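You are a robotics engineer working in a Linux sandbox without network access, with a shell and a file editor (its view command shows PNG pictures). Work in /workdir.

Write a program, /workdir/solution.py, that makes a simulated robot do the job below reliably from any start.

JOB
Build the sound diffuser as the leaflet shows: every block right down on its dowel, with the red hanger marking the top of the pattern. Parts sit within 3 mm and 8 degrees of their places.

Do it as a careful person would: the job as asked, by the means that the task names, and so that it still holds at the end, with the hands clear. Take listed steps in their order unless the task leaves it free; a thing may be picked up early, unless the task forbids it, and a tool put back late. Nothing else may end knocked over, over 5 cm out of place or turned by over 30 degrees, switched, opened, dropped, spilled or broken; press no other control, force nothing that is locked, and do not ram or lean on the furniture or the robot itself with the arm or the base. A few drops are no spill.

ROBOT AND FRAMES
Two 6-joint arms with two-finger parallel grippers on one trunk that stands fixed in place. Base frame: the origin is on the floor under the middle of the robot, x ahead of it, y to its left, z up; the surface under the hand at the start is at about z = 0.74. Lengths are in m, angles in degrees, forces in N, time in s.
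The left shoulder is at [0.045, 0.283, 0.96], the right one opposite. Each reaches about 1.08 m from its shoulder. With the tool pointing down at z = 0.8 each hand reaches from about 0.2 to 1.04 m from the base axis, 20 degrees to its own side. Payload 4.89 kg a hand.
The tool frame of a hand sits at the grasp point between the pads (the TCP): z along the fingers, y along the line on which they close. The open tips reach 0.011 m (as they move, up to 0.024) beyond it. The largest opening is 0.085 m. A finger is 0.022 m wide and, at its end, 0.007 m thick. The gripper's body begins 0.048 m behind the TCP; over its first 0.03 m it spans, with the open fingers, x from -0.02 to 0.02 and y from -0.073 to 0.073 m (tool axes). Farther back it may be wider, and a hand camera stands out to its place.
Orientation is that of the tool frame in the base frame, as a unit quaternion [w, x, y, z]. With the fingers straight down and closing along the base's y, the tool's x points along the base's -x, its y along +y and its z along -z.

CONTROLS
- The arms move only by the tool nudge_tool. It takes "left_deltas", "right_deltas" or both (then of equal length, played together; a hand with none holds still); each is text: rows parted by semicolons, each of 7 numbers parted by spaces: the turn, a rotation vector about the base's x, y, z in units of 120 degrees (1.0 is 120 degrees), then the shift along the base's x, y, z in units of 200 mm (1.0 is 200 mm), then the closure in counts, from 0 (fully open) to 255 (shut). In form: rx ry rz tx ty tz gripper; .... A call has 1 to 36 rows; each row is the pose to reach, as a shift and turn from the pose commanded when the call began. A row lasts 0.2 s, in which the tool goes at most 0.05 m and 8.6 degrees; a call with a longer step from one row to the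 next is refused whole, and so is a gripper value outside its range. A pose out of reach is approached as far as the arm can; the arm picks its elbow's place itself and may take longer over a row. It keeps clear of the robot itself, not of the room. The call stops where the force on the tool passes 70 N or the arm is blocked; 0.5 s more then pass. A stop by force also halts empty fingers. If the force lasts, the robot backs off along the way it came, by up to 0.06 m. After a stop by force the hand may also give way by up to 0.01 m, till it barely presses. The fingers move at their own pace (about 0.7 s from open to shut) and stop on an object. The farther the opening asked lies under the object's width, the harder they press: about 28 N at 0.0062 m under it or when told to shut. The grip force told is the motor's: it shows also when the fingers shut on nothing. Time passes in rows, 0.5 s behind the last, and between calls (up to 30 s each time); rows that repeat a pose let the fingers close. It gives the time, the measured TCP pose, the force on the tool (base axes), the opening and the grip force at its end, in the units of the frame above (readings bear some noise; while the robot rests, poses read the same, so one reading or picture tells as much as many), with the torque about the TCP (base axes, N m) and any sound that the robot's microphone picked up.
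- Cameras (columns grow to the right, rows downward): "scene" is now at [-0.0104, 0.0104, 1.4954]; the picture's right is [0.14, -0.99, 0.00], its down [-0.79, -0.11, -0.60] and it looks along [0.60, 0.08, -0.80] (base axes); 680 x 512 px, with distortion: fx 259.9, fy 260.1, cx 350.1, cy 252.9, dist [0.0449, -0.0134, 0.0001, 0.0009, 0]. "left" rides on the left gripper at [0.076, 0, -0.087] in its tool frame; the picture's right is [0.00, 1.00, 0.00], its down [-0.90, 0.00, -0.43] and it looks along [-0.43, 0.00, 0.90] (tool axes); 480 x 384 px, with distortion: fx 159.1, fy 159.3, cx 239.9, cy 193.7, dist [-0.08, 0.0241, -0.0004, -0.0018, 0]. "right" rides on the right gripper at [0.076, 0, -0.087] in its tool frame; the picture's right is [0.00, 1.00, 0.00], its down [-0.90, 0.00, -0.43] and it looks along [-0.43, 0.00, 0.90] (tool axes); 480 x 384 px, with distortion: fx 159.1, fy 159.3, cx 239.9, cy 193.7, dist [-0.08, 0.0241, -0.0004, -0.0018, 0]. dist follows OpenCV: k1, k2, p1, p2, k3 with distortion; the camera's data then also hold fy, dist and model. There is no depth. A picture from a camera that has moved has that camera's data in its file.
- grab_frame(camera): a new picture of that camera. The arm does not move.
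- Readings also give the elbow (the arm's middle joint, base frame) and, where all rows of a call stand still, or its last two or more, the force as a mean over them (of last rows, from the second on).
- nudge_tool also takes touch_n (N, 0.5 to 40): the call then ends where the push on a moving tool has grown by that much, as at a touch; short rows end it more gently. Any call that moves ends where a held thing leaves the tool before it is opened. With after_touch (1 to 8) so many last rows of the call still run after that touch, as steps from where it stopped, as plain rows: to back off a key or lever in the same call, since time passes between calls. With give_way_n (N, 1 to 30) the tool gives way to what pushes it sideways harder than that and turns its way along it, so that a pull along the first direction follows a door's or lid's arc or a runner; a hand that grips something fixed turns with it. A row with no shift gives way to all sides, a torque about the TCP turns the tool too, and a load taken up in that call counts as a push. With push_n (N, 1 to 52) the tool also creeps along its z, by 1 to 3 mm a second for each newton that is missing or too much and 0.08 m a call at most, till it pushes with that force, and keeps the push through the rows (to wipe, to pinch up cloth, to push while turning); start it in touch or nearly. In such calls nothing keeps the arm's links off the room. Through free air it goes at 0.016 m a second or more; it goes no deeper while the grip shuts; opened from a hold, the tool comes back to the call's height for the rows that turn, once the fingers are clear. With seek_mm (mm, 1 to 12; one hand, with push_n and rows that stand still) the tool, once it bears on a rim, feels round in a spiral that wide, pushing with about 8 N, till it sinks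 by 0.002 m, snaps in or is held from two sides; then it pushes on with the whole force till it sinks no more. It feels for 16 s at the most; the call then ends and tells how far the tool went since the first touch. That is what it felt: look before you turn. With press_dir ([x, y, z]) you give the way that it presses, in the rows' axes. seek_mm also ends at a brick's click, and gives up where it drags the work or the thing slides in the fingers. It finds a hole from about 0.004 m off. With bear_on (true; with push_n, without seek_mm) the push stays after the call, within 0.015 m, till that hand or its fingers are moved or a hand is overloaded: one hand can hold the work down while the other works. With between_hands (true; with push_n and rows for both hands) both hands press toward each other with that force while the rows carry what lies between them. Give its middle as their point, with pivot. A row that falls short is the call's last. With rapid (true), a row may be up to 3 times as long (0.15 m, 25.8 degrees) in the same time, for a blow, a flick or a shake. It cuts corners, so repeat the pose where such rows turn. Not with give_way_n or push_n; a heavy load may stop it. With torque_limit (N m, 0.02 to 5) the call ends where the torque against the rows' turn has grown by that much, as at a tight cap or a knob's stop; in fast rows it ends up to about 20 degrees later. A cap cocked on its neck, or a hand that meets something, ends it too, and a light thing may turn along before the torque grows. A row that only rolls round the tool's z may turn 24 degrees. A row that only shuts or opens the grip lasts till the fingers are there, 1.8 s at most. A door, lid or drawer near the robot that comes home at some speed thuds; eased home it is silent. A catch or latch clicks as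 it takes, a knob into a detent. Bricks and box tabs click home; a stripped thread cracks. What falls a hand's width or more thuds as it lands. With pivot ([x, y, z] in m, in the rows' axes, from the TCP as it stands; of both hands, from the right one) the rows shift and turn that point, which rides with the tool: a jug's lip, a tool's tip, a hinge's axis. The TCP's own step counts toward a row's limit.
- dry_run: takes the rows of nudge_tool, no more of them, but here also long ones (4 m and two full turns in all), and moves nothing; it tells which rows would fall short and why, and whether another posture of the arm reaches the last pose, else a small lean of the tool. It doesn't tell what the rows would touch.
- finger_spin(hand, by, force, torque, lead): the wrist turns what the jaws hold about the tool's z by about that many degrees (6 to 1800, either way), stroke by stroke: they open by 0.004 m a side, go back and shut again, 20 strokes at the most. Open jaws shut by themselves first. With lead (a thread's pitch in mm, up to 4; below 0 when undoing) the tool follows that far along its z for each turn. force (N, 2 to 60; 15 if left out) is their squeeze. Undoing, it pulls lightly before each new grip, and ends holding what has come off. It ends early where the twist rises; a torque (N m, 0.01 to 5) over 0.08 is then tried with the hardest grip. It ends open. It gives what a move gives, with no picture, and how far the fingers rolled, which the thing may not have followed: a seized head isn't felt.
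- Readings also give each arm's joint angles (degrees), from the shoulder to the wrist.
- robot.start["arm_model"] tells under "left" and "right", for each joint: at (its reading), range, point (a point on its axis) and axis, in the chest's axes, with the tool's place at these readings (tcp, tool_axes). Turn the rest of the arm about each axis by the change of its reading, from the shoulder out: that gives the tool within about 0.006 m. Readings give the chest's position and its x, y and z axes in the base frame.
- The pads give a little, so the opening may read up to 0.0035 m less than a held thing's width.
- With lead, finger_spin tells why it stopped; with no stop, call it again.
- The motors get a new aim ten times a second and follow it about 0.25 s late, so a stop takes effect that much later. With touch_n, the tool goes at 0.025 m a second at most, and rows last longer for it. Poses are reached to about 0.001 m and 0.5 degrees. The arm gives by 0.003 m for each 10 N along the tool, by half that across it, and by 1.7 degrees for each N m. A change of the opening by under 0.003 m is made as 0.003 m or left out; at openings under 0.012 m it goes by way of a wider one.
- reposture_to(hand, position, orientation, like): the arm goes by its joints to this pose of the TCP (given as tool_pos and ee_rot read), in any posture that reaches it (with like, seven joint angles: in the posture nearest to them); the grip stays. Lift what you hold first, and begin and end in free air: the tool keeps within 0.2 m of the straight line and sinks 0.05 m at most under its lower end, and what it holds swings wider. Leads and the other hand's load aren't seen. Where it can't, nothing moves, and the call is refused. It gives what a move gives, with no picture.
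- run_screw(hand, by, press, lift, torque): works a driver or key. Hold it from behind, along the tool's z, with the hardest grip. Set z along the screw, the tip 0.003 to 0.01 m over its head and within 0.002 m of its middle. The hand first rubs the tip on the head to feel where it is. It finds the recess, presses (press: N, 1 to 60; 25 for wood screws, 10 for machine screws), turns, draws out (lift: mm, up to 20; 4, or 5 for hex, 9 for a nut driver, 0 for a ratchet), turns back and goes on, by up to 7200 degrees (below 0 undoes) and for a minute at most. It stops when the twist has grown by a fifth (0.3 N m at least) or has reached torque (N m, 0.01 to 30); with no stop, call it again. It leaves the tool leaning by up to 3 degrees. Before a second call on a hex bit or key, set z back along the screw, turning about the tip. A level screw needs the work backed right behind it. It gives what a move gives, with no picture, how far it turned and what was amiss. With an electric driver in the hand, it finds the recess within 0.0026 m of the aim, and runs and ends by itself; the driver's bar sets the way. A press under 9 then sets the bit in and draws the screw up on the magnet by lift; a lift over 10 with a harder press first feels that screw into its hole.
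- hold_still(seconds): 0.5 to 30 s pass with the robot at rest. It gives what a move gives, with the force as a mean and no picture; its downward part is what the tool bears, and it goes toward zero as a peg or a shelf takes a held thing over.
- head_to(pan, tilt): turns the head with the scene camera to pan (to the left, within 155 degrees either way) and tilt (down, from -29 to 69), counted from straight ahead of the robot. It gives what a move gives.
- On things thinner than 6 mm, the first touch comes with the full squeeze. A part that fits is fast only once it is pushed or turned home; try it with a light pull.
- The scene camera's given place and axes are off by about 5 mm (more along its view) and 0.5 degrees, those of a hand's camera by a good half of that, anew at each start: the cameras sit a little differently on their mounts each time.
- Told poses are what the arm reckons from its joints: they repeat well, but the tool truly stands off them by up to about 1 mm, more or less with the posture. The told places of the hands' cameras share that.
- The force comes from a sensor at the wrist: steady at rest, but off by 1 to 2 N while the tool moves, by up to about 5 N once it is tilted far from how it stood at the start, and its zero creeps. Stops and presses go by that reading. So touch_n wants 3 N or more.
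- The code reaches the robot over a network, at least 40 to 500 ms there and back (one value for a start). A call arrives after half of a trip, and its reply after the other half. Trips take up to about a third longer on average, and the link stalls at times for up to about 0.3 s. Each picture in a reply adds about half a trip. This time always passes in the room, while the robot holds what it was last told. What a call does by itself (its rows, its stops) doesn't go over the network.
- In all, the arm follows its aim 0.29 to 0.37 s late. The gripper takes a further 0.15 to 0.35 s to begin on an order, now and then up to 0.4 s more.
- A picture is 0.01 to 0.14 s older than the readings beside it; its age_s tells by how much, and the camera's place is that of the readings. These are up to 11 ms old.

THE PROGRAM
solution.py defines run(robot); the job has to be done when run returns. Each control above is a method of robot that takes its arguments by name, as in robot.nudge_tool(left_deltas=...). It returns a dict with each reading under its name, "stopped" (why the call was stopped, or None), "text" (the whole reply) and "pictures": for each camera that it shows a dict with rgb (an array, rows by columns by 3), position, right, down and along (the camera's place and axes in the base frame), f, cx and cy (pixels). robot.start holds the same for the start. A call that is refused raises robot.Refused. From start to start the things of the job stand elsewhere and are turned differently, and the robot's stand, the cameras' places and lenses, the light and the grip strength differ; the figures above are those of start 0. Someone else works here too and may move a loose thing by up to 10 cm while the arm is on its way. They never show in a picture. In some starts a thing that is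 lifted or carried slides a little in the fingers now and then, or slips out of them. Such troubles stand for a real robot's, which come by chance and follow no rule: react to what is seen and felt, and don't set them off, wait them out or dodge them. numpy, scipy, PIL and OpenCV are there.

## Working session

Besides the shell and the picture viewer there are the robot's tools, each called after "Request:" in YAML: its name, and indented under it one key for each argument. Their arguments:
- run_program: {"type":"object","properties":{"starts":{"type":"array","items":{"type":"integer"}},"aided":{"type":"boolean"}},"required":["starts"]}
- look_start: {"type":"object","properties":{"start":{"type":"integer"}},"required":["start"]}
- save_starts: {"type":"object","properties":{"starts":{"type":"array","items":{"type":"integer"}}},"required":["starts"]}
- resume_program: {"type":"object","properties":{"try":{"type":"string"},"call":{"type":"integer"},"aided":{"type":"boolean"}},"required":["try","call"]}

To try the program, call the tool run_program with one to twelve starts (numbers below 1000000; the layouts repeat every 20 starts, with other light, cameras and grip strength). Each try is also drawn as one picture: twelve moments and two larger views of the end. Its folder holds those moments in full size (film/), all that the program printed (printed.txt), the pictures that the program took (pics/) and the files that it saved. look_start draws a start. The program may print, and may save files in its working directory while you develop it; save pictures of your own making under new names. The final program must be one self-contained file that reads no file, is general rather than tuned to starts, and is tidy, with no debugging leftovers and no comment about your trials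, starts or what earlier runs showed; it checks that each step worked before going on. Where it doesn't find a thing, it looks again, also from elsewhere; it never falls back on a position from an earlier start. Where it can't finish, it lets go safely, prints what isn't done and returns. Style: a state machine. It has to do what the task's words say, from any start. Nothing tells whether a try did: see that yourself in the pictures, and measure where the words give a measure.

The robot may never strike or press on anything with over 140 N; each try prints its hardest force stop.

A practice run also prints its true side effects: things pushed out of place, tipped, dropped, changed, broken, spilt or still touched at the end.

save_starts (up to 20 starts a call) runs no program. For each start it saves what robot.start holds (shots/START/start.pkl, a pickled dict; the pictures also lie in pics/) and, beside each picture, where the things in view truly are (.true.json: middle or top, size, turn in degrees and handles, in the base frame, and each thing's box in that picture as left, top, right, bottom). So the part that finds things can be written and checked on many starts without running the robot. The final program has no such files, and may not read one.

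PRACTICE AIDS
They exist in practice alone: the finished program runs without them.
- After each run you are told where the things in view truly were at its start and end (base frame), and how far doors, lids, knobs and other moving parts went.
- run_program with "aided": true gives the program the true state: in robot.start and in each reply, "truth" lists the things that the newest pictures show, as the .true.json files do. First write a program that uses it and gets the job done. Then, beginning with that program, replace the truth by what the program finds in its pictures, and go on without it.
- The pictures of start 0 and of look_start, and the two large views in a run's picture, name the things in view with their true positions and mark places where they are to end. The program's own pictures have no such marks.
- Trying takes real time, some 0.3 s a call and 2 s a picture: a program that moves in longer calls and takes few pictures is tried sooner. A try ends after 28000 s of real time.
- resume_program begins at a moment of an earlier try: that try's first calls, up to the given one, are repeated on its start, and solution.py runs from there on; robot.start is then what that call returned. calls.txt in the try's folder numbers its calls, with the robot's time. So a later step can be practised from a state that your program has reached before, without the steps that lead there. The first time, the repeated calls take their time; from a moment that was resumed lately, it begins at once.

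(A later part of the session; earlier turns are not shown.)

View /workdir/pics/a.png

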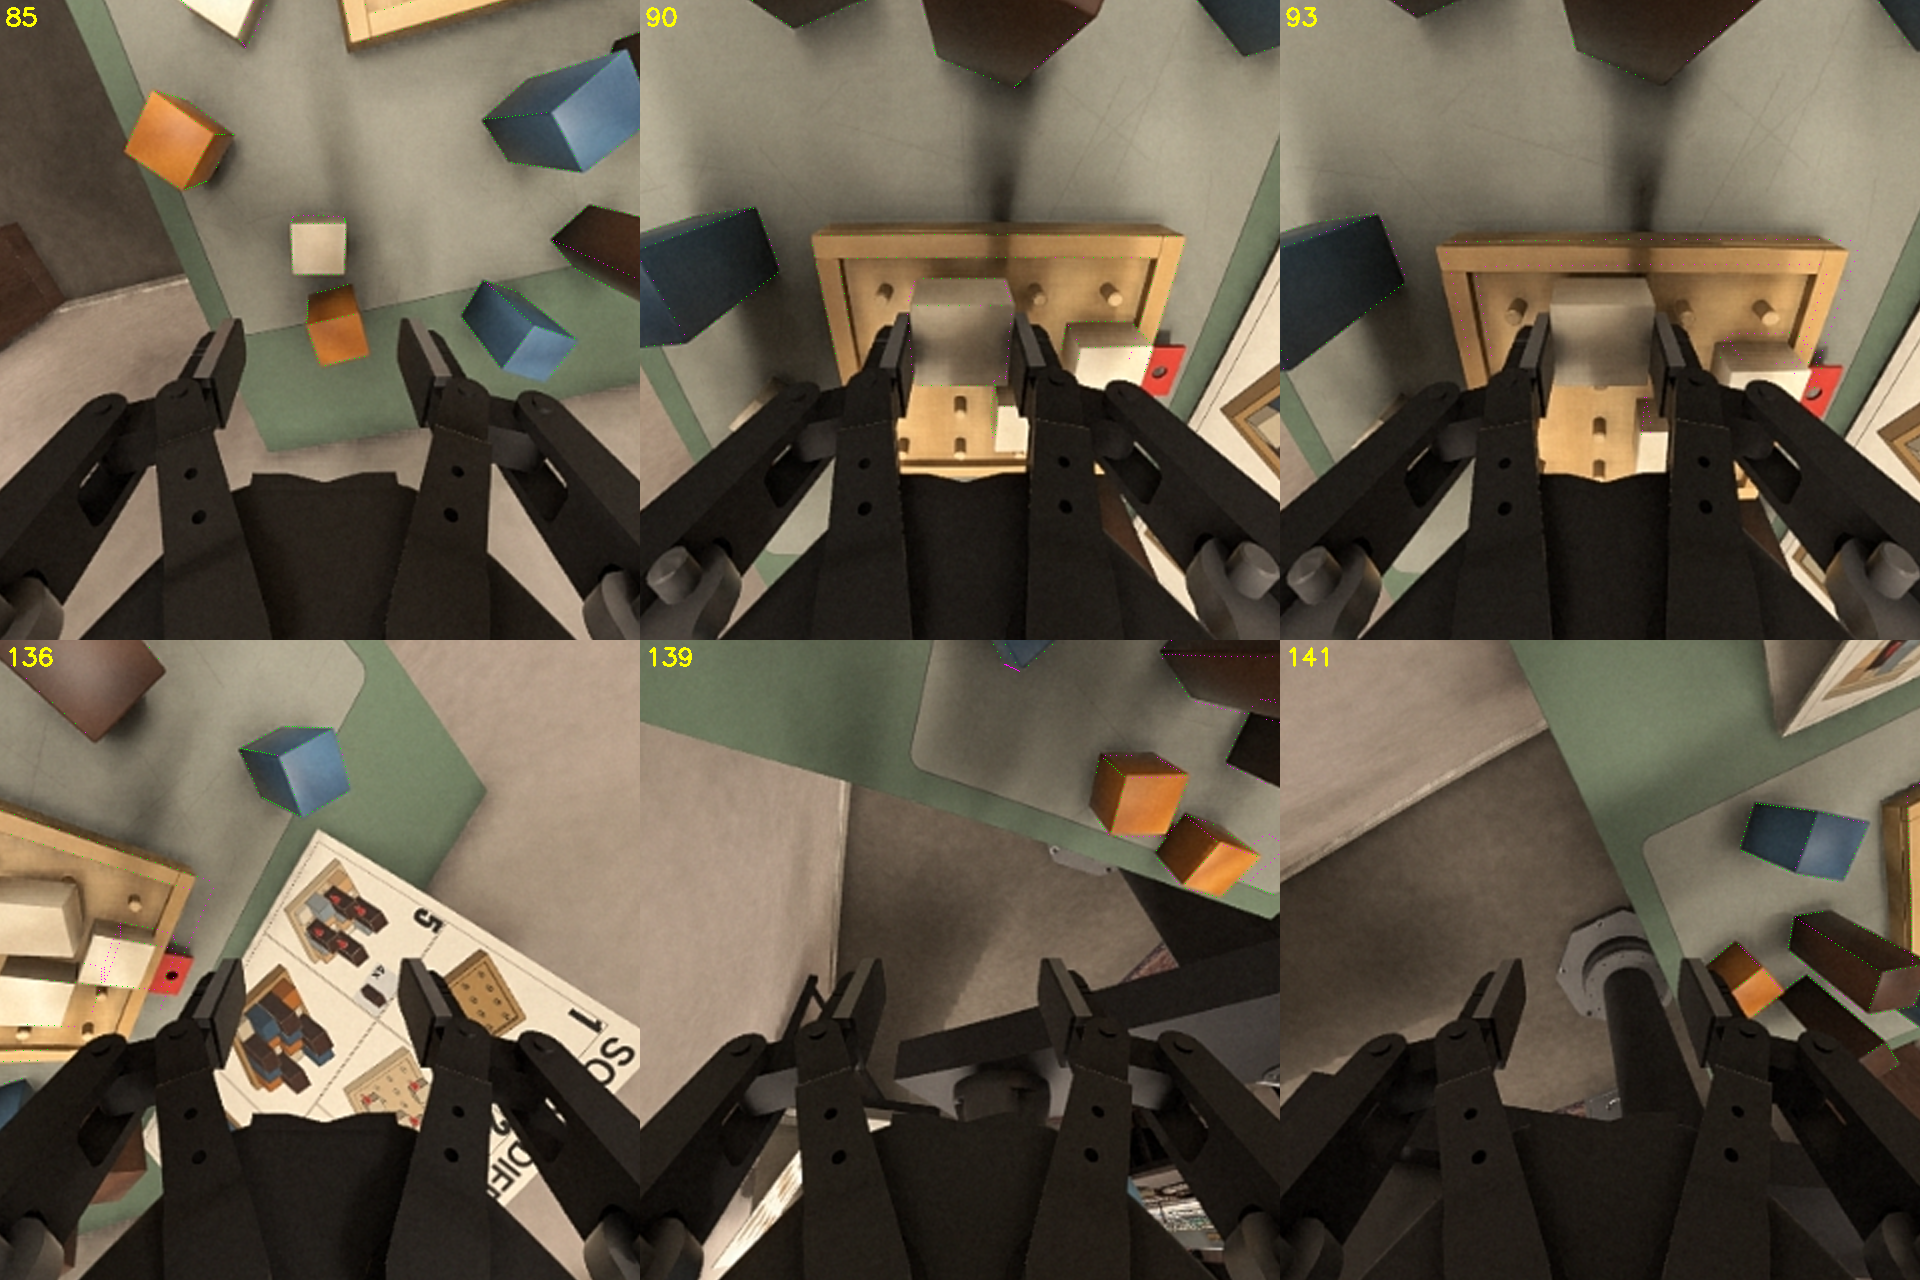

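```bash
cd /workdir; ls; ls dev dev/parts; wc -l dev/parts/*.py; cat dev/build.sh dev/ed.py
```

```text
dev
pics
runs
shots
solution.py
start0
dev:
build.sh
coll.py
colstat.py
common.py
drops.py
e1.py
e2.py
e3.py
e4.py
e5.py
ed.py
fit0.py
lib0.py
logs.py
odd.py
parts
protos.py
rec.py
rl.py
show.py
sol.py
story.py
t1.py
t10.py
t11.py
t12.py
t13.py
t14.py
t15.py
t16.py
t17.py
t2.py
t3.py
t4.py
t5.py
t6.py
t7.py
t8.py
t9.py
tm.py
v.py

dev/parts:
1_geometry.py
2_vision.py
3_finding.py
4_arm.py
5_planning.py
6_machine.py
  355 dev/parts/1_geometry.py
  306 dev/parts/2_vision.py
  328 dev/parts/3_finding.py
  198 dev/parts/4_arm.py
  254 dev/parts/5_planning.py
  446 dev/parts/6_machine.py
 1887 total
#!/bin/bash
# build.sh [extra files]: joins the parts into solution.py
cd /workdir; cat dev/parts/*.py > dev/sol.py; cat dev/sol.py "$@" > solution.py
def sub(part,*pairs):
    import glob
    p=glob.glob(f'/workdir/dev/parts/{part}*.py')[0]; s=open(p).read()
    for a,b in zip(pairs[::2],pairs[1::2]):
        if isinstance(a,tuple):
            i=s.index(a[0]); j=s.index(a[1],i+1); s=s[:i]+b+s[j:]
        else:
            assert s.count(a)==1,(s.count(a),a); s=s.replace(a,b)
    open(p,'w').write(s)
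```

```bash
cd /workdir; cat dev/parts/1_*.py
```

```text
"""Builds the sound diffuser with the right arm, as a state machine.

The robot finds the table, the leaflet and the board, reads the plan from the leaflet and sets the
blocks on their dowels colour by colour, in the leaflet's order. Things are modelled as boxes, whose
poses are fitted to the pictures; every move is checked against these boxes before it is made.
Lengths are in metres, angles in radians, and poses are 4 x 4 matrices in the base frame.
"""
import itertools
from collections import Counter, namedtuple
from copy import copy
from enum import Enum, auto
from functools import lru_cache

import cv2
import numpy as np
from scipy import ndimage
from scipy.optimize import linear_sum_assignment
from scipy.spatial.transform import Rotation

# ---------------------------------------------------------------------------------------- the kit

TABLE_Z = 0.74
BLOCK_SIDE = 0.039
BLOCK_HEIGHT = {"white": 0.025, "orange": 0.050, "blue": 0.075, "brown": 0.100}  # in building order
HOLE_RADIUS = 0.0045
GRID = 4
PITCH = 0.040
BOARD_SIDE = 0.185
RIM_WIDTH = 0.012
FLOOR_Z, RIM_Z, DOWEL_Z = 0.020, 0.027, 0.033  # over the board's underside
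DOWEL_WIDTH = 0.008
HANGER_MIDDLE, HANGER_SIZE = (0.0, 0.1065, 0.019), (0.040, 0.028, 0.003)
SHEET_SIZE = (0.420, 0.297)
SHEET_LEAN = np.radians(60)
PLAN_MIDDLE, PLAN_PITCH = (0.125, 0.057), 0.020  # on the sheet, from the middle of its lower edge
PLAN_INKS = {"white": (135, 130, 115), "orange": (123, 75, 39), "blue": (49, 67, 88), "brown": (52, 39, 36)}
BEVEL = 0.00025  # edges are eased, so they show this far inside the faces

# --------------------------------------------------------------------------------------- geometry

DEG = np.pi / 180
X_AXIS, Y_AXIS, UP = np.eye(3)
Box = namedtuple("Box", "pose half rounding", defaults=[0.0])


def turn(vector):
    return cv2.Rodrigues(np.asarray(vector, float))[0]


def turn_vector(rotation):
    return Rotation.from_matrix(rotation).as_rotvec()


def pose_of(point=(0, 0, 0), rotation=np.eye(3)):
    pose = np.eye(4)
    pose[:3, :3], pose[:3, 3] = rotation, point
    return pose


def invert(pose):
    return pose_of(-pose[:3, 3] @ pose[:3, :3], pose[:3, :3].T)


def apply(pose, points):
    return np.asarray(points) @ pose[:3, :3].T + pose[:3, 3]


def shifted(pose, shift):
    return pose_of(pose[:3, 3] + shift, pose[:3, :3])


def at_height(pose, z):
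    return shifted(pose, (z - pose[2, 3]) * UP)


def levelled(pose):
    """The nearest pose that lies flat on the table."""
    return pose_of((*pose[:2, 3], TABLE_Z), turn(heading(pose[:3, 0]) * UP))


def spun(pose, turned):
    """The pose after a turn about its own z."""
    return pose @ pose_of(rotation=turn(turned * UP))


def quarter_turns(pose):
    return [spun(pose, quarter * 90 * DEG) for quarter in range(4)]


def stepped(pose, step):
    """The pose after a shift and a turn, both along its own axes."""
    return pose @ pose_of(step[:3], turn(step[3:]))


def step_between(start, end):
    change = invert(start) @ end
    return np.r_[change[:3, 3], turn_vector(change[:3, :3])]


def distance(a, b):
    return np.linalg.norm(a[:3, 3] - b[:3, 3])


def angle(a, b):
    return np.arccos(np.clip((np.sum(a[:3, :3] * b[:3, :3]) - 1) / 2, -1, 1))


def unit(vectors):
    return vectors / np.maximum(np.linalg.norm(vectors, axis=-1, keepdims=True), 1e-12)


def wrapped(turned):
    return (turned + np.pi) % (2 * np.pi) - np.pi


def heading(vector):
    return np.arctan2(vector[1], vector[0])


def lattice(*ticks):
    return np.stack(np.meshgrid(*ticks, indexing="ij"), -1).reshape(-1, len(ticks))


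def box_between(low, high, rounding=0.0):
    low, high = np.asarray(low, float), np.asarray(high, float)
    return Box(pose_of((low + high) / 2), np.abs(high - low) / 2, rounding)


def moved(pose, boxes):
    return [Box(pose @ box.pose, box.half, box.rounding) for box in boxes]


def grown(boxes, margin):
    return [Box(box.pose, box.half + margin) for box in boxes]


def boxes_of(things, without=None):
    return [box for thing in things if thing is not without for box in thing.boxes()]


def clearance(movers, boxes):
    """The least distance, up to 5 cm, between a mover and a box; below zero where they meet."""
    poses_a, halves_a, rounding = map(np.array, zip(*movers))
    poses_b, halves_b, _ = map(np.array, zip(*boxes))
    apart = poses_a[:, None, :3, 3] - poses_b[:, :3, 3]
    beyond = np.maximum(np.abs(np.einsum("abi,bij->abj", apart, poses_b[:, :3, :3])) - halves_b, 0)
    a, b = np.nonzero(np.linalg.norm(beyond, axis=-1) < np.linalg.norm(halves_a, axis=1)[:, None] + 0.05)
    if not len(a):
        return 0.05
    axes_a, axes_b = poses_a[a, :3, :3].swapaxes(1, 2), poses_b[b, :3, :3].swapaxes(1, 2)
    crossed = np.cross(axes_a[:, :, None], axes_b[:, None]).reshape(-1, 9, 3) + 1e-7 * UP
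    axes = np.concatenate([axes_a, axes_b, unit(crossed)], axis=1)
    cores = halves_a - rounding[:, None]
    spans = np.concatenate([axes_a * cores[a, :, None], axes_b * halves_b[b, :, None]], axis=1)
    gaps = np.abs(axes @ apart[a, b, :, None])[..., 0] - np.abs(axes @ spans.swapaxes(1, 2)).sum(-1)
    return min((gaps.max(1) - rounding[a]).min(), 0.05)


def box_distance(box, points):
    """How far each point is from the box; below zero inside it."""
    beyond = np.abs((points - box.pose[:3, 3]) @ box.pose[:3, :3]) - box.half
    return np.linalg.norm(np.maximum(beyond, 0), axis=-1) + np.minimum(beyond.max(-1), 0)


def first_hit(eye, rays, boxes):
    """How many times its length each ray runs before it meets a box."""
    nearest = np.full(len(rays), np.inf)
    for box in boxes:
        origin = ((eye - box.pose[:3, 3]) @ box.pose[:3, :3])[:, None]
        way = box.pose[:3, :3].T @ rays.T + 1e-12
        first, second = (-box.half[:, None] - origin) / way, (box.half[:, None] - origin) / way
        enter, leave = np.minimum(first, second).max(0), np.maximum(first, second).min(0)
        nearest = np.where((enter < leave) & (leave > 0), np.minimum(nearest, enter), nearest)
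    return nearest


def hidden(eye, points, boxes):
    """Which of the points lie behind one of the boxes."""
    return first_hit(eye, points - eye, boxes) < 0.995


# ------------------------------------------------------------------------------ models of things

# A point on an edge, the edge's direction, and the two vectors that span its faces from there.
Edges = namedtuple("Edges", "point along span_a span_b")


def edge_points(lines, spacing):
    """Edges from lines, each given as its middle, half of its run and the spans of its faces."""
    rows = []
    for middle, half_run, span_a, span_b in lines:
        count = max(4, int(2 * np.linalg.norm(half_run) / spacing))
        for share in np.linspace(-1, 1, count + 2)[1:-1]:
            rows.append([middle + share * half_run, unit(half_run), span_a, span_b])
    return Edges(*np.array(rows).transpose(1, 0, 2))


@lru_cache(maxsize=None)
def block_shape(colour):
    """A block's half sizes, edges, points on its faces with their normals, and points within it."""
    half = np.array([BLOCK_SIDE, BLOCK_SIDE, BLOCK_HEIGHT[colour]]) / 2
    lines, skin, normals = [], [], []
    for k in range(3):
        run, a, b = np.roll(np.diag(half - BEVEL), k, axis=0)
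        lines += [(i * a + j * b, run, -2 * i * a, -2 * j * b) for i in (-1, 1) for j in (-1, 1)]
        for sign, (i, j) in itertools.product((-1, 1), lattice(*[np.linspace(-0.7, 0.7, 4)] * 2)):
            skin.append(sign * run + i * a + j * b)
            normals.append(sign * unit(run))
    body = lattice(*[np.linspace(-0.85, 0.85, 4)] * 2, np.linspace(-0.9, 0.9, 5)) * half
    return half, edge_points(lines, 0.004), np.array(skin), np.array(normals), body


class Block:
    """Its frame is at its middle, with z pointing away from the face that has the hole."""

    def __init__(self, colour, pose):
        self.colour, self.pose = colour, pose
        self.half, self.edges, self.skin, self.normals, self.body = block_shape(colour)

    def boxes(self):
        return [Box(self.pose, self.half)]

    def height(self):
        """Its extent along the vertical, as it is turned now."""
        return 2 * np.abs(self.pose[2, :3]) @ self.half

    def turn_over(self):
        """Takes the hole to be at the other end."""
        self.pose = self.pose @ pose_of(rotation=turn(np.pi * X_AXIS))

    def is_flat(self):
        """Whether it stands or lies flat on the table."""
        level = np.abs(self.pose[2, :3]).max() > np.cos(2 * DEG)
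        return level and abs(self.pose[2, 3] - self.height() / 2 - TABLE_Z) < 0.003

    def is_upright(self):
        return self.pose[2, 2] > np.cos(20 * DEG)


class Board:
    """Its frame is under its middle, with y toward the hanger. Cells are (row, column) of the plan."""

    colour = "wood"

    def __init__(self, pose, filled=()):
        self.pose, self.filled = pose, dict(filled)
        lines = []
        for side in quarter_turns(np.eye(4)):
            out, run = side[:3, :2].T
            for half, inward, depth in ((BOARD_SIDE / 2 - BEVEL, -1, RIM_Z),
                                        (BOARD_SIDE / 2 - RIM_WIDTH + BEVEL, 1, RIM_Z - FLOOR_Z)):
                lines.append((half * out + RIM_Z * UP, half * run, inward * RIM_WIDTH * out, -depth * UP))
        self.edges = edge_points(lines, 0.005)
        self.skin = self.edges.point + self.edges.span_a / 2
        self.normals = np.tile(UP, (len(self.skin), 1))

    @staticmethod
    def cells():
        return list(itertools.product(range(GRID), repeat=2))

    @staticmethod
    def spot(cell):
        return np.array([cell[1] - (GRID - 1) / 2, (GRID - 1) / 2 - cell[0], 0]) * PITCH

    def seat(self, cell, colour):
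        """The pose of a block that is right down on this cell's dowel."""
        return self.pose @ pose_of(self.spot(cell) + (FLOOR_Z + BLOCK_HEIGHT[colour] / 2) * UP)

    def misfit(self, cell, block):
        """How far the block is from its seat on this cell: the distance and the angle."""
        seat = self.seat(cell, block.colour)
        return distance(block.pose, seat), min(angle(block.pose, pose) for pose in quarter_turns(seat))

    def blocks(self):
        return [Block(colour, self.seat(cell, colour)) for cell, colour in self.filled.items()]

    def without(self, cell):
        """The board as it would be with this cell empty."""
        board = copy(self)
        board.filled = {other: colour for other, colour in self.filled.items() if other != cell}
        return board

    def boxes(self):
        outer, inner = BOARD_SIDE / 2, BOARD_SIDE / 2 - RIM_WIDTH
        boxes = [box_between((-outer, -outer, 0), (outer, outer, FLOOR_Z)),
                 Box(pose_of(HANGER_MIDDLE), np.array(HANGER_SIZE) / 2)]
        for side in quarter_turns(np.eye(4)):
            boxes += moved(side, [box_between((inner, -outer, 0), (outer, outer, RIM_Z))])
        return moved(self.pose, boxes) + boxes_of(self.blocks())

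    def dowels(self):
        half = np.array([DOWEL_WIDTH, DOWEL_WIDTH, DOWEL_Z]) / 2
        return moved(self.pose, [Box(pose_of(self.spot(cell) + half[2] * UP), half)
                                 for cell in self.cells() if cell not in self.filled])


class Leaflet:
    """Its frame is at the middle of its lower edge, with y up the sheet and z out of the print."""

    colour = "white"

    def __init__(self, pose):
        self.pose = pose
        across, up, back = SHEET_SIZE[0] * X_AXIS, SHEET_SIZE[1] * Y_AXIS, -0.1 * UP
        self.edges = edge_points([(0 * up, across / 2, up, back), (up, across / 2, -up, back),
                                  ((up + across) / 2, up / 2, -across, back),
                                  ((up - across) / 2, up / 2, across, back)], 0.008)
        self.skin = self.edges.point + 0.012 * unit(self.edges.span_a)
        self.normals = np.tile(UP, (len(self.skin), 1))

    def boxes(self):
        width, height = SHEET_SIZE
        return moved(self.pose, [box_between((-width / 2, 0, -0.25), (width / 2, height, 0))])


class Table:
    """Its frame is at the middle of its top."""

    def __init__(self, pose, half):
        self.pose, self.half = pose, np.asarray(half)

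    def slab(self, low, high):
        """The space over the top, and a little around it, between two heights."""
        return moved(self.pose, [box_between((*(-self.half - 0.02), low), (*(self.half + 0.02), high))])

    def boxes(self):
        return self.slab(-0.1, 0)

    def spots(self, step, border, heights):
        """A grid of points over the top that keeps this border."""
        ticks = [np.arange(border - half, half - border, step) for half in self.half]
        return apply(self.pose, lattice(*ticks, heights))

    def inset(self, points):
        """How far inside the top's outline the points are."""
        return (self.half - np.abs(apply(invert(self.pose), points)[..., :2])).min(-1)


class Walls:
    """They are taken to rise from those edges of the table that face away from the robot."""

    colour = "green"

    def __init__(self, table):
        self.pose = table.pose
        corner, robot = np.r_[table.half, 0], invert(table.pose)[:3, 3]
        far = [out for out in (X_AXIS, -X_AXIS, Y_AXIS, -Y_AXIS) if out @ robot < -0.5 * abs(out @ corner)]
        self.edges = edge_points([(out * corner, np.cross(UP, out) * corner, -out * corner, -0.02 * UP)
                                  for out in far], 0.01)
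        self.slabs = [Box(pose_of(out * (corner + 0.25)), 2 - 1.75 * np.abs(out)) for out in far]

    def boxes(self):
        return moved(self.pose, self.slabs)
```

```bash
cd /workdir; cat dev/parts/2_*.py
```

```text
# ---------------------------------------------------------------------------------------- pictures

# Each material in light and in shade, as RGB in percent of the grey mat's colour.
SWATCHES = {
    "mat": [(115, 115, 115), (103, 103, 103), (92, 92, 92), (78, 78, 77), (62, 61, 60), (48, 47, 46)],
    "green": [(88, 100, 92), (78, 89, 82), (70, 80, 74), (60, 68, 63), (47, 54, 49)],
    "wood": [(165, 140, 112), (147, 123, 97), (137, 111, 84), (120, 99, 79), (109, 86, 63), (86, 66, 45)],
    "red": [(127, 62, 60), (133, 52, 48), (95, 36, 33)],
    "white": [(182, 171, 167), (150, 148, 148), (148, 139, 133), (127, 118, 111), (109, 101, 95),
              (82, 75, 68), (60, 55, 48)],
    "orange": [(146, 102, 68), (147, 96, 56), (153, 95, 48), (120, 74, 37), (92, 54, 24), (69, 42, 21),
               (56, 35, 20)],
    "blue": [(92, 108, 131), (76, 93, 119), (63, 83, 112), (48, 64, 86), (37, 50, 67), (32, 41, 53),
             (26, 32, 39)],
    "brown": [(88, 73, 71), (70, 55, 52), (63, 45, 39), (48, 34, 29), (39, 25, 19), (33, 24, 19),
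              (22, 16, 13)],
    "unseen": [(20, 20, 20), (10, 10, 10)],
}
LABEL = {name: index for index, name in enumerate(SWATCHES)}
BLOCK_LABELS = [LABEL[colour] for colour in BLOCK_HEIGHT]


def tint(rgb):
    """Two hue axes and one of brightness, scaled by how much they vary on one material."""
    red, green, blue = np.moveaxis(np.log(np.asarray(rgb, np.float32) + 4), -1, 0)
    return np.stack([(red - green) / 0.04, (green - blue) / 0.06, green / 0.2], -1)


class View:
    """A picture with its camera, the boxes that block its sight and, once labelled, its materials."""

    def __init__(self, picture, mount=np.eye(4)):
        self.rgb = picture["rgb"].astype(np.float32)
        self.size = np.array(self.rgb.shape[1::-1])
        self.focal = np.array([picture["f"], picture.get("fy", picture["f"])])
        self.centre = np.array([picture["cx"], picture["cy"]]) - 0.5
        self.distortion = np.array(picture.get("dist", np.zeros(5)), float)
        axes = np.column_stack([picture["right"], picture["down"], picture["along"]])
        self.told = pose_of(picture["position"], Rotation.from_matrix(axes).as_matrix())
        self.pose = self.told @ mount
        self.blockers = []
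        self.labels = self.grey = None

    @property
    def eye(self):
        return self.pose[:3, 3]

    def moved_by(self, motion):
        """The view that this camera would have after a motion, with its old picture."""
        view = copy(self)
        view.pose, view.blockers = motion @ self.pose, moved(motion, self.blockers)
        return view

    def project(self, points):
        """Pixels of the points; those that the lens can't show land far outside the picture."""
        local = (points - self.eye) @ self.pose[:3, :3]
        depth = np.maximum(local[..., 2], 1e-3)
        x, y = local[..., 0] / depth, local[..., 1] / depth
        k1, k2, p1, p2, k3 = self.distortion
        r = np.minimum(x * x + y * y, 5.0)
        gain = 1 + r * (k1 + r * (k2 + r * k3))
        bent = np.stack([x * gain + 2 * p1 * x * y + p2 * (r + 2 * x * x),
                         y * gain + 2 * p2 * x * y + p1 * (r + 2 * y * y)], -1)
        return np.where(local[..., 2:] > 0.01, bent * self.focal + self.centre, -1e4)

    def shows(self, pixels, border=3):
        return ((pixels > border) & (pixels < self.size - 1 - border)).all(-1)

    def sees(self, points, boxes=()):
        return self.shows(self.project(points)) & ~hidden(self.eye, points, [*self.blockers, *boxes])

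    def colours(self, pixels):
        flat = np.clip(pixels, -10, 1000).astype(np.float32).reshape(len(pixels), -1, 2)
        found = cv2.remap(self.rgb, flat[..., 0], flat[..., 1], cv2.INTER_CUBIC,
                          borderMode=cv2.BORDER_REPLICATE)
        return found.reshape(*pixels.shape[:-1], 3)

    def sample(self, image, pixels):
        x, y = np.moveaxis(np.clip(np.rint(pixels), 0, self.size - 1).astype(int), -1, 0)
        return image[y, x]

    def labels_at(self, pixels):
        return np.where(self.shows(pixels, 0), self.sample(self.labels, pixels), LABEL["unseen"])

    def labels_of(self, points, ranges):
        """The materials on the rays to the points; unseen for points beyond their rays' ranges."""
        pixels = self.project(points)
        within = np.linalg.norm(points - self.eye, axis=-1) < self.sample(ranges, pixels)
        return np.where(within, self.labels_at(pixels), LABEL["unseen"])

    def rays(self, pixels):
        lens = np.array([[self.focal[0], 0, self.centre[0]], [0, self.focal[1], self.centre[1]], [0, 0, 1]])
        flat = cv2.undistortPointsIter(pixels.astype(float).reshape(-1, 1, 2), lens, self.distortion,
                                       None, None, (cv2.TERM_CRITERIA_COUNT, 20, 0)).reshape(-1, 2)
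        return unit(np.c_[flat, np.ones(len(flat))] @ self.pose[:3, :3].T)

    def ranges(self, boxes, step=4):
        """A picture of how far each pixel's ray runs before it meets one of the boxes."""
        columns, rows = (np.arange(0, n, step) + (step - 1) / 2 for n in self.size)
        coarse = first_hit(self.eye, self.rays(lattice(rows, columns)[:, ::-1]), boxes)
        return cv2.resize(coarse.reshape(len(rows), len(columns)), tuple(map(int, self.size)),
                          interpolation=cv2.INTER_NEAREST)

    def label(self, grey):
        """Names each pixel's material, given the colour that the mat has in this picture."""
        self.grey = grey
        names = [name for name, shades in SWATCHES.items() for _ in shades]
        swatches = tint(np.minimum(np.vstack(list(SWATCHES.values())) * grey / 100, 255))
        pixels = tint(cv2.GaussianBlur(self.rgb, (0, 0), 0.8))
        nearest = ((swatches ** 2).sum(1) - 2 * pixels @ swatches.T).argmin(-1)
        self.labels = np.array([LABEL[name] for name in names], np.uint8)[nearest]
        if self.blockers:
            self.labels[np.isfinite(self.ranges(self.blockers))] = LABEL["unseen"]

    def mat_colour(self, points, boxes=()):
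        """The colour of the well lit mat, from points that lie on it; None if too few are seen."""
        points = points[self.sees(points, boxes)]
        if len(points) < 60:
            return None
        colours = np.maximum(self.colours(self.project(points)), 1)
        hues = tint(colours)[:, :2]
        company = (np.linalg.norm(hues[:, None] - hues[None, ::4], axis=-1) < 0.8).sum(1)
        colours = colours[np.linalg.norm(hues - hues[company.argmax()], axis=1) < 1.2]
        colour = np.median(colours, 0)
        return colour * np.percentile(colours[:, 1], 65) / colour[1]


# ------------------------------------------------------------------------ fitting poses to edges

PROFILE_STEP = 0.25  # pixels
EDGE_CONTRAST = 7.0  # grey levels per pixel

# Edge points of a thing in one view: where they are on it, where they project, their normals in the
# picture, and the strength of the picture's edges at the offsets along these normals.
Scan = namedtuple("Scan", "view point pixel normal offsets strength")


def scan_edges(thing, view, boxes, reach):
    """Scans across those edges of a thing that the view should show, each by `reach` pixels."""
    point = apply(thing.pose, thing.edges.point)
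    along, span_a, span_b = (vectors @ thing.pose[:3, :3].T for vectors in thing.edges[1:])
    pixel = view.project(point)
    tangent = unit(view.project(point + 0.001 * along) - pixel)
    normal = tangent[:, ::-1] * (1, -1)
    usable, faced = view.shows(pixel), np.zeros(len(point), bool)
    for span, other in ((span_a, span_b), (span_b, span_a)):
        facing = ((view.eye - point) * other).sum(1) < 0
        width = ((view.project(point + 0.1 * span) - pixel) * normal).sum(1) * 10
        inside = view.labels_at(pixel + 2 * normal * np.sign(width)[:, None])
        stranger = np.isin(inside, BLOCK_LABELS) & (inside != LABEL[thing.colour])
        usable &= ~facing | (np.abs(width) > 2.5)
        faced |= facing & ~(stranger & (thing.colour != "wood"))
    keep = np.flatnonzero(usable & faced)
    keep = keep[~hidden(view.eye, point[keep], [*view.blockers, *boxes])]
    if len(keep) < 4:
        return None
    offsets = np.arange(-reach - 0.75, reach + 0.76, PROFILE_STEP)
    pixels = (pixel[keep, None, None] + offsets[:, None, None] * normal[keep, None, None]
              + np.array([-1.2, 0, 1.2])[:, None] * tangent[keep, None, None])
    profile = view.colours(pixels).mean(2)
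    slope = profile[:, 4:] - profile[:, :-4]
    shade = slope.mean(-1, keepdims=True)
    strength = np.sqrt(shade[..., 0] ** 2 + 2 * ((slope - shade) ** 2).sum(-1))
    strength *= np.sqrt(120 / (profile.mean((1, 2))[:, None].clip(0) + 15))
    return Scan(view, thing.edges.point[keep], pixel[keep], normal[keep], offsets[2:-2], strength)


def ridges(scan):
    middle = scan.strength[:, 1:-1]
    peak = (middle > scan.strength[:, :-2]) & (middle >= scan.strength[:, 2:]) & (middle > EDGE_CONTRAST)
    return np.pad(peak, ((0, 0), (1, 1)))


def nearest_edges(scan):
    """The offset of the best edge in each scan line, and whether there is one."""
    merit = ridges(scan) * scan.strength / (1 + (scan.offsets / 1.5) ** 2)
    lines, best = np.arange(len(merit)), merit.argmax(1).clip(1, len(scan.offsets) - 2)
    before, at, after = (scan.strength[lines, best + k] for k in (-1, 0, 1))
    fine = 0.5 * (before - after) / np.minimum(before - 2 * at + after, -1e-6)
    return scan.offsets[best] + PROFILE_STEP * fine.clip(-1, 1), merit.max(1) > 0


def pixel_rates(scan, pose, frame):
    """How fast the points cross their scan lines as they take a step along the axes of `frame`."""
    point = apply(pose, scan.point)
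    pixel = scan.view.project(point)
    rate = np.column_stack([((scan.view.project(point + 1e-4 * axis) - pixel) * scan.normal).sum(1) / 1e-4
                            for axis in frame[:3, :3].T])
    return np.c_[rate, np.cross(apply(invert(frame), point), rate)]


def edge_weights(errors, found):
    return found / (0.25 ** 2 + errors ** 2)


def snap_to_edges(thing, views, boxes, spread, random):
    """Moves the thing, within about `spread`, to where most of its edges meet edges in the pictures."""
    scans = [scan for scan in (scan_edges(thing, view, boxes, 9) for view in views) if scan]
    if not scans:
        return
    rates = np.vstack([pixel_rates(scan, thing.pose, thing.pose) for scan in scans]).astype(np.float32)
    merit = np.vstack([ridges(scan) * scan.strength / (scan.strength + 12) for scan in scans])
    merit = ndimage.gaussian_filter1d(merit, 0.7 / PROFILE_STEP, axis=1, mode="constant") * 7
    lines, best = np.arange(len(merit)), np.zeros(6)
    for share, count in ((1.0, 1500), (0.35, 500), (0.12, 300)):
        steps = best + np.r_[np.zeros((1, 6)), random.normal(size=(count, 6)) * spread * share]
        index = (steps.astype(np.float32) @ rates.T - scans[0].offsets[0]) / PROFILE_STEP + 0.5
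        score = merit[lines, index.astype(int).clip(0, merit.shape[1] - 1)].mean(1)
        best = steps[(score - 0.004 * ((steps / spread) ** 2).sum(1)).argmax()]
    thing.pose = stepped(thing.pose, best)


def fit_pose(thing, views, boxes, spread, search=True):
    """Fits the thing's pose, which is known to about `spread` along and about its own axes.

    Returns the share of its edge points in sight that lie on an edge, and how many are in sight.
    """
    spread, expected = np.asarray(spread, float), thing.pose
    if search:
        snap_to_edges(thing, views, boxes, spread, np.random.default_rng(0))
    for last in (False, False, False, True):
        scans = [scan for scan in (scan_edges(thing, view, boxes, 2) for view in views) if scan]
        if not scans:
            thing.pose = expected
            return 0.0, 0
        errors, found = map(np.concatenate, zip(*map(nearest_edges, scans)))
        if last:
            return np.mean(found & (np.abs(errors) < 0.8)), len(errors)
        rates = np.vstack([pixel_rates(scan, thing.pose, thing.pose) for scan in scans])
        step, drift = np.zeros(6), step_between(expected, thing.pose)
        for _ in range(4):
            weighted = rates.T * edge_weights(errors - rates @ step, found) / 6
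            step = np.linalg.solve(weighted @ rates + np.diag(spread ** -2),
                                   weighted @ errors - drift / spread ** 2)
        thing.pose = stepped(thing.pose, step)


def resting_spread(thing, shift, yaw, lift=0.0003):
    """The spread of a thing that rests flat: it may only be shifted sideways and turned about z."""
    vertical = np.abs(thing.pose[2, :3]) > 0.7
    return np.r_[np.where(vertical, lift, shift), np.where(vertical, yaw, 0.05 * DEG)]


def colour_match(thing, views, boxes):
    """The share of the thing's surface in sight that has its colour, and how many points are in sight."""
    points, normals = apply(thing.pose, thing.skin), thing.normals @ thing.pose[:3, :3].T
    right = total = count = 0
    for view in views:
        facing = (unit(view.eye - points) * normals).sum(1)
        labels = view.labels_at(view.project(points))
        seen = (facing > 0.2) & (labels != LABEL["unseen"]) & view.sees(points, boxes)
        right += facing[seen & (labels == LABEL[thing.colour])].sum()
        total += facing[seen].sum()
        count += seen.sum()
    return right / max(total, 1e-9), count


def shows_hole(block, end, view, boxes):
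    """Whether the block's upper (1) or lower (-1) end has the hole; None if the view can't tell."""
    circle = np.array([turn(k * 45 * DEG * UP)[0] for k in range(8)])
    middles = end * block.half[2] * UP + lattice(*[(-0.002, 0, 0.002)] * 2, [0])
    points = apply(block.pose, middles[:, None, None] + np.multiply.outer([0.4 * HOLE_RADIUS, 0.011], circle))
    sight = view.eye - points.mean((0, 1, 2))
    facing = end * block.pose[:3, 2] @ unit(sight)
    if facing < 0.4 or facing / np.linalg.norm(sight) < 2.2 or not view.sees(points.reshape(-1, 3), boxes).all():
        return None
    light = view.colours(view.project(points)).sum(-1)
    darkness = (light[:, 0].mean(1) / np.maximum(np.percentile(light[:, 1], 25, axis=1), 1)).min()
    return bool(darkness < 0.7) if abs(darkness - 0.7) > 0.05 else None


def fit_mount(board, views, mount):
    """Fits how the hand camera truly sits, and the board's pose, to views from several sides.

    Returns the correction to the camera's told pose and the share of edge points that agree.
    """
    spread = np.r_[resting_spread(board, 0.02, 3 * DEG, 1e-5), 0.003, 0.003, 0.006, [0.4 * DEG] * 3]
    expected = board.pose = levelled(board.pose)
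    for first in (True, False, False):
        marks = []
        for view in views:
            seen = Board(board.pose)
            if first:
                fit_pose(seen, [view], [], resting_spread(board, 0.003, DEG, 0.002))
            scan = scan_edges(seen, view, [], 2)
            if scan:
                offset, found = nearest_edges(scan)
                marks.append((scan, scan.pixel + offset[:, None] * scan.normal, found))
        if not marks:
            return mount, 0.0
        found = np.concatenate([found for _, _, found in marks])
        for softness in (8, 4, 2, 1, 1):
            errors = np.concatenate([((pixel - scan.view.project(apply(board.pose, scan.point)))
                                      * scan.normal).sum(1) for scan, pixel, _ in marks])
            rates = np.vstack([np.c_[pixel_rates(scan, board.pose, board.pose),
                                     -pixel_rates(scan, board.pose, scan.view.pose)] for scan, _, _ in marks])
            weighted = rates.T * edge_weights(errors / softness, found) / 6
            drift = np.r_[step_between(expected, board.pose), step_between(np.eye(4), mount)]
            step = np.linalg.solve(weighted @ rates + np.diag(spread ** -2),
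                                   weighted @ errors - drift / spread ** 2)
            board.pose, mount = stepped(board.pose, step[:6]), stepped(mount, step[6:])
            for view in views:
                view.pose = view.told @ mount
    return mount, np.mean(found & (np.abs(errors) < 0.8))
```

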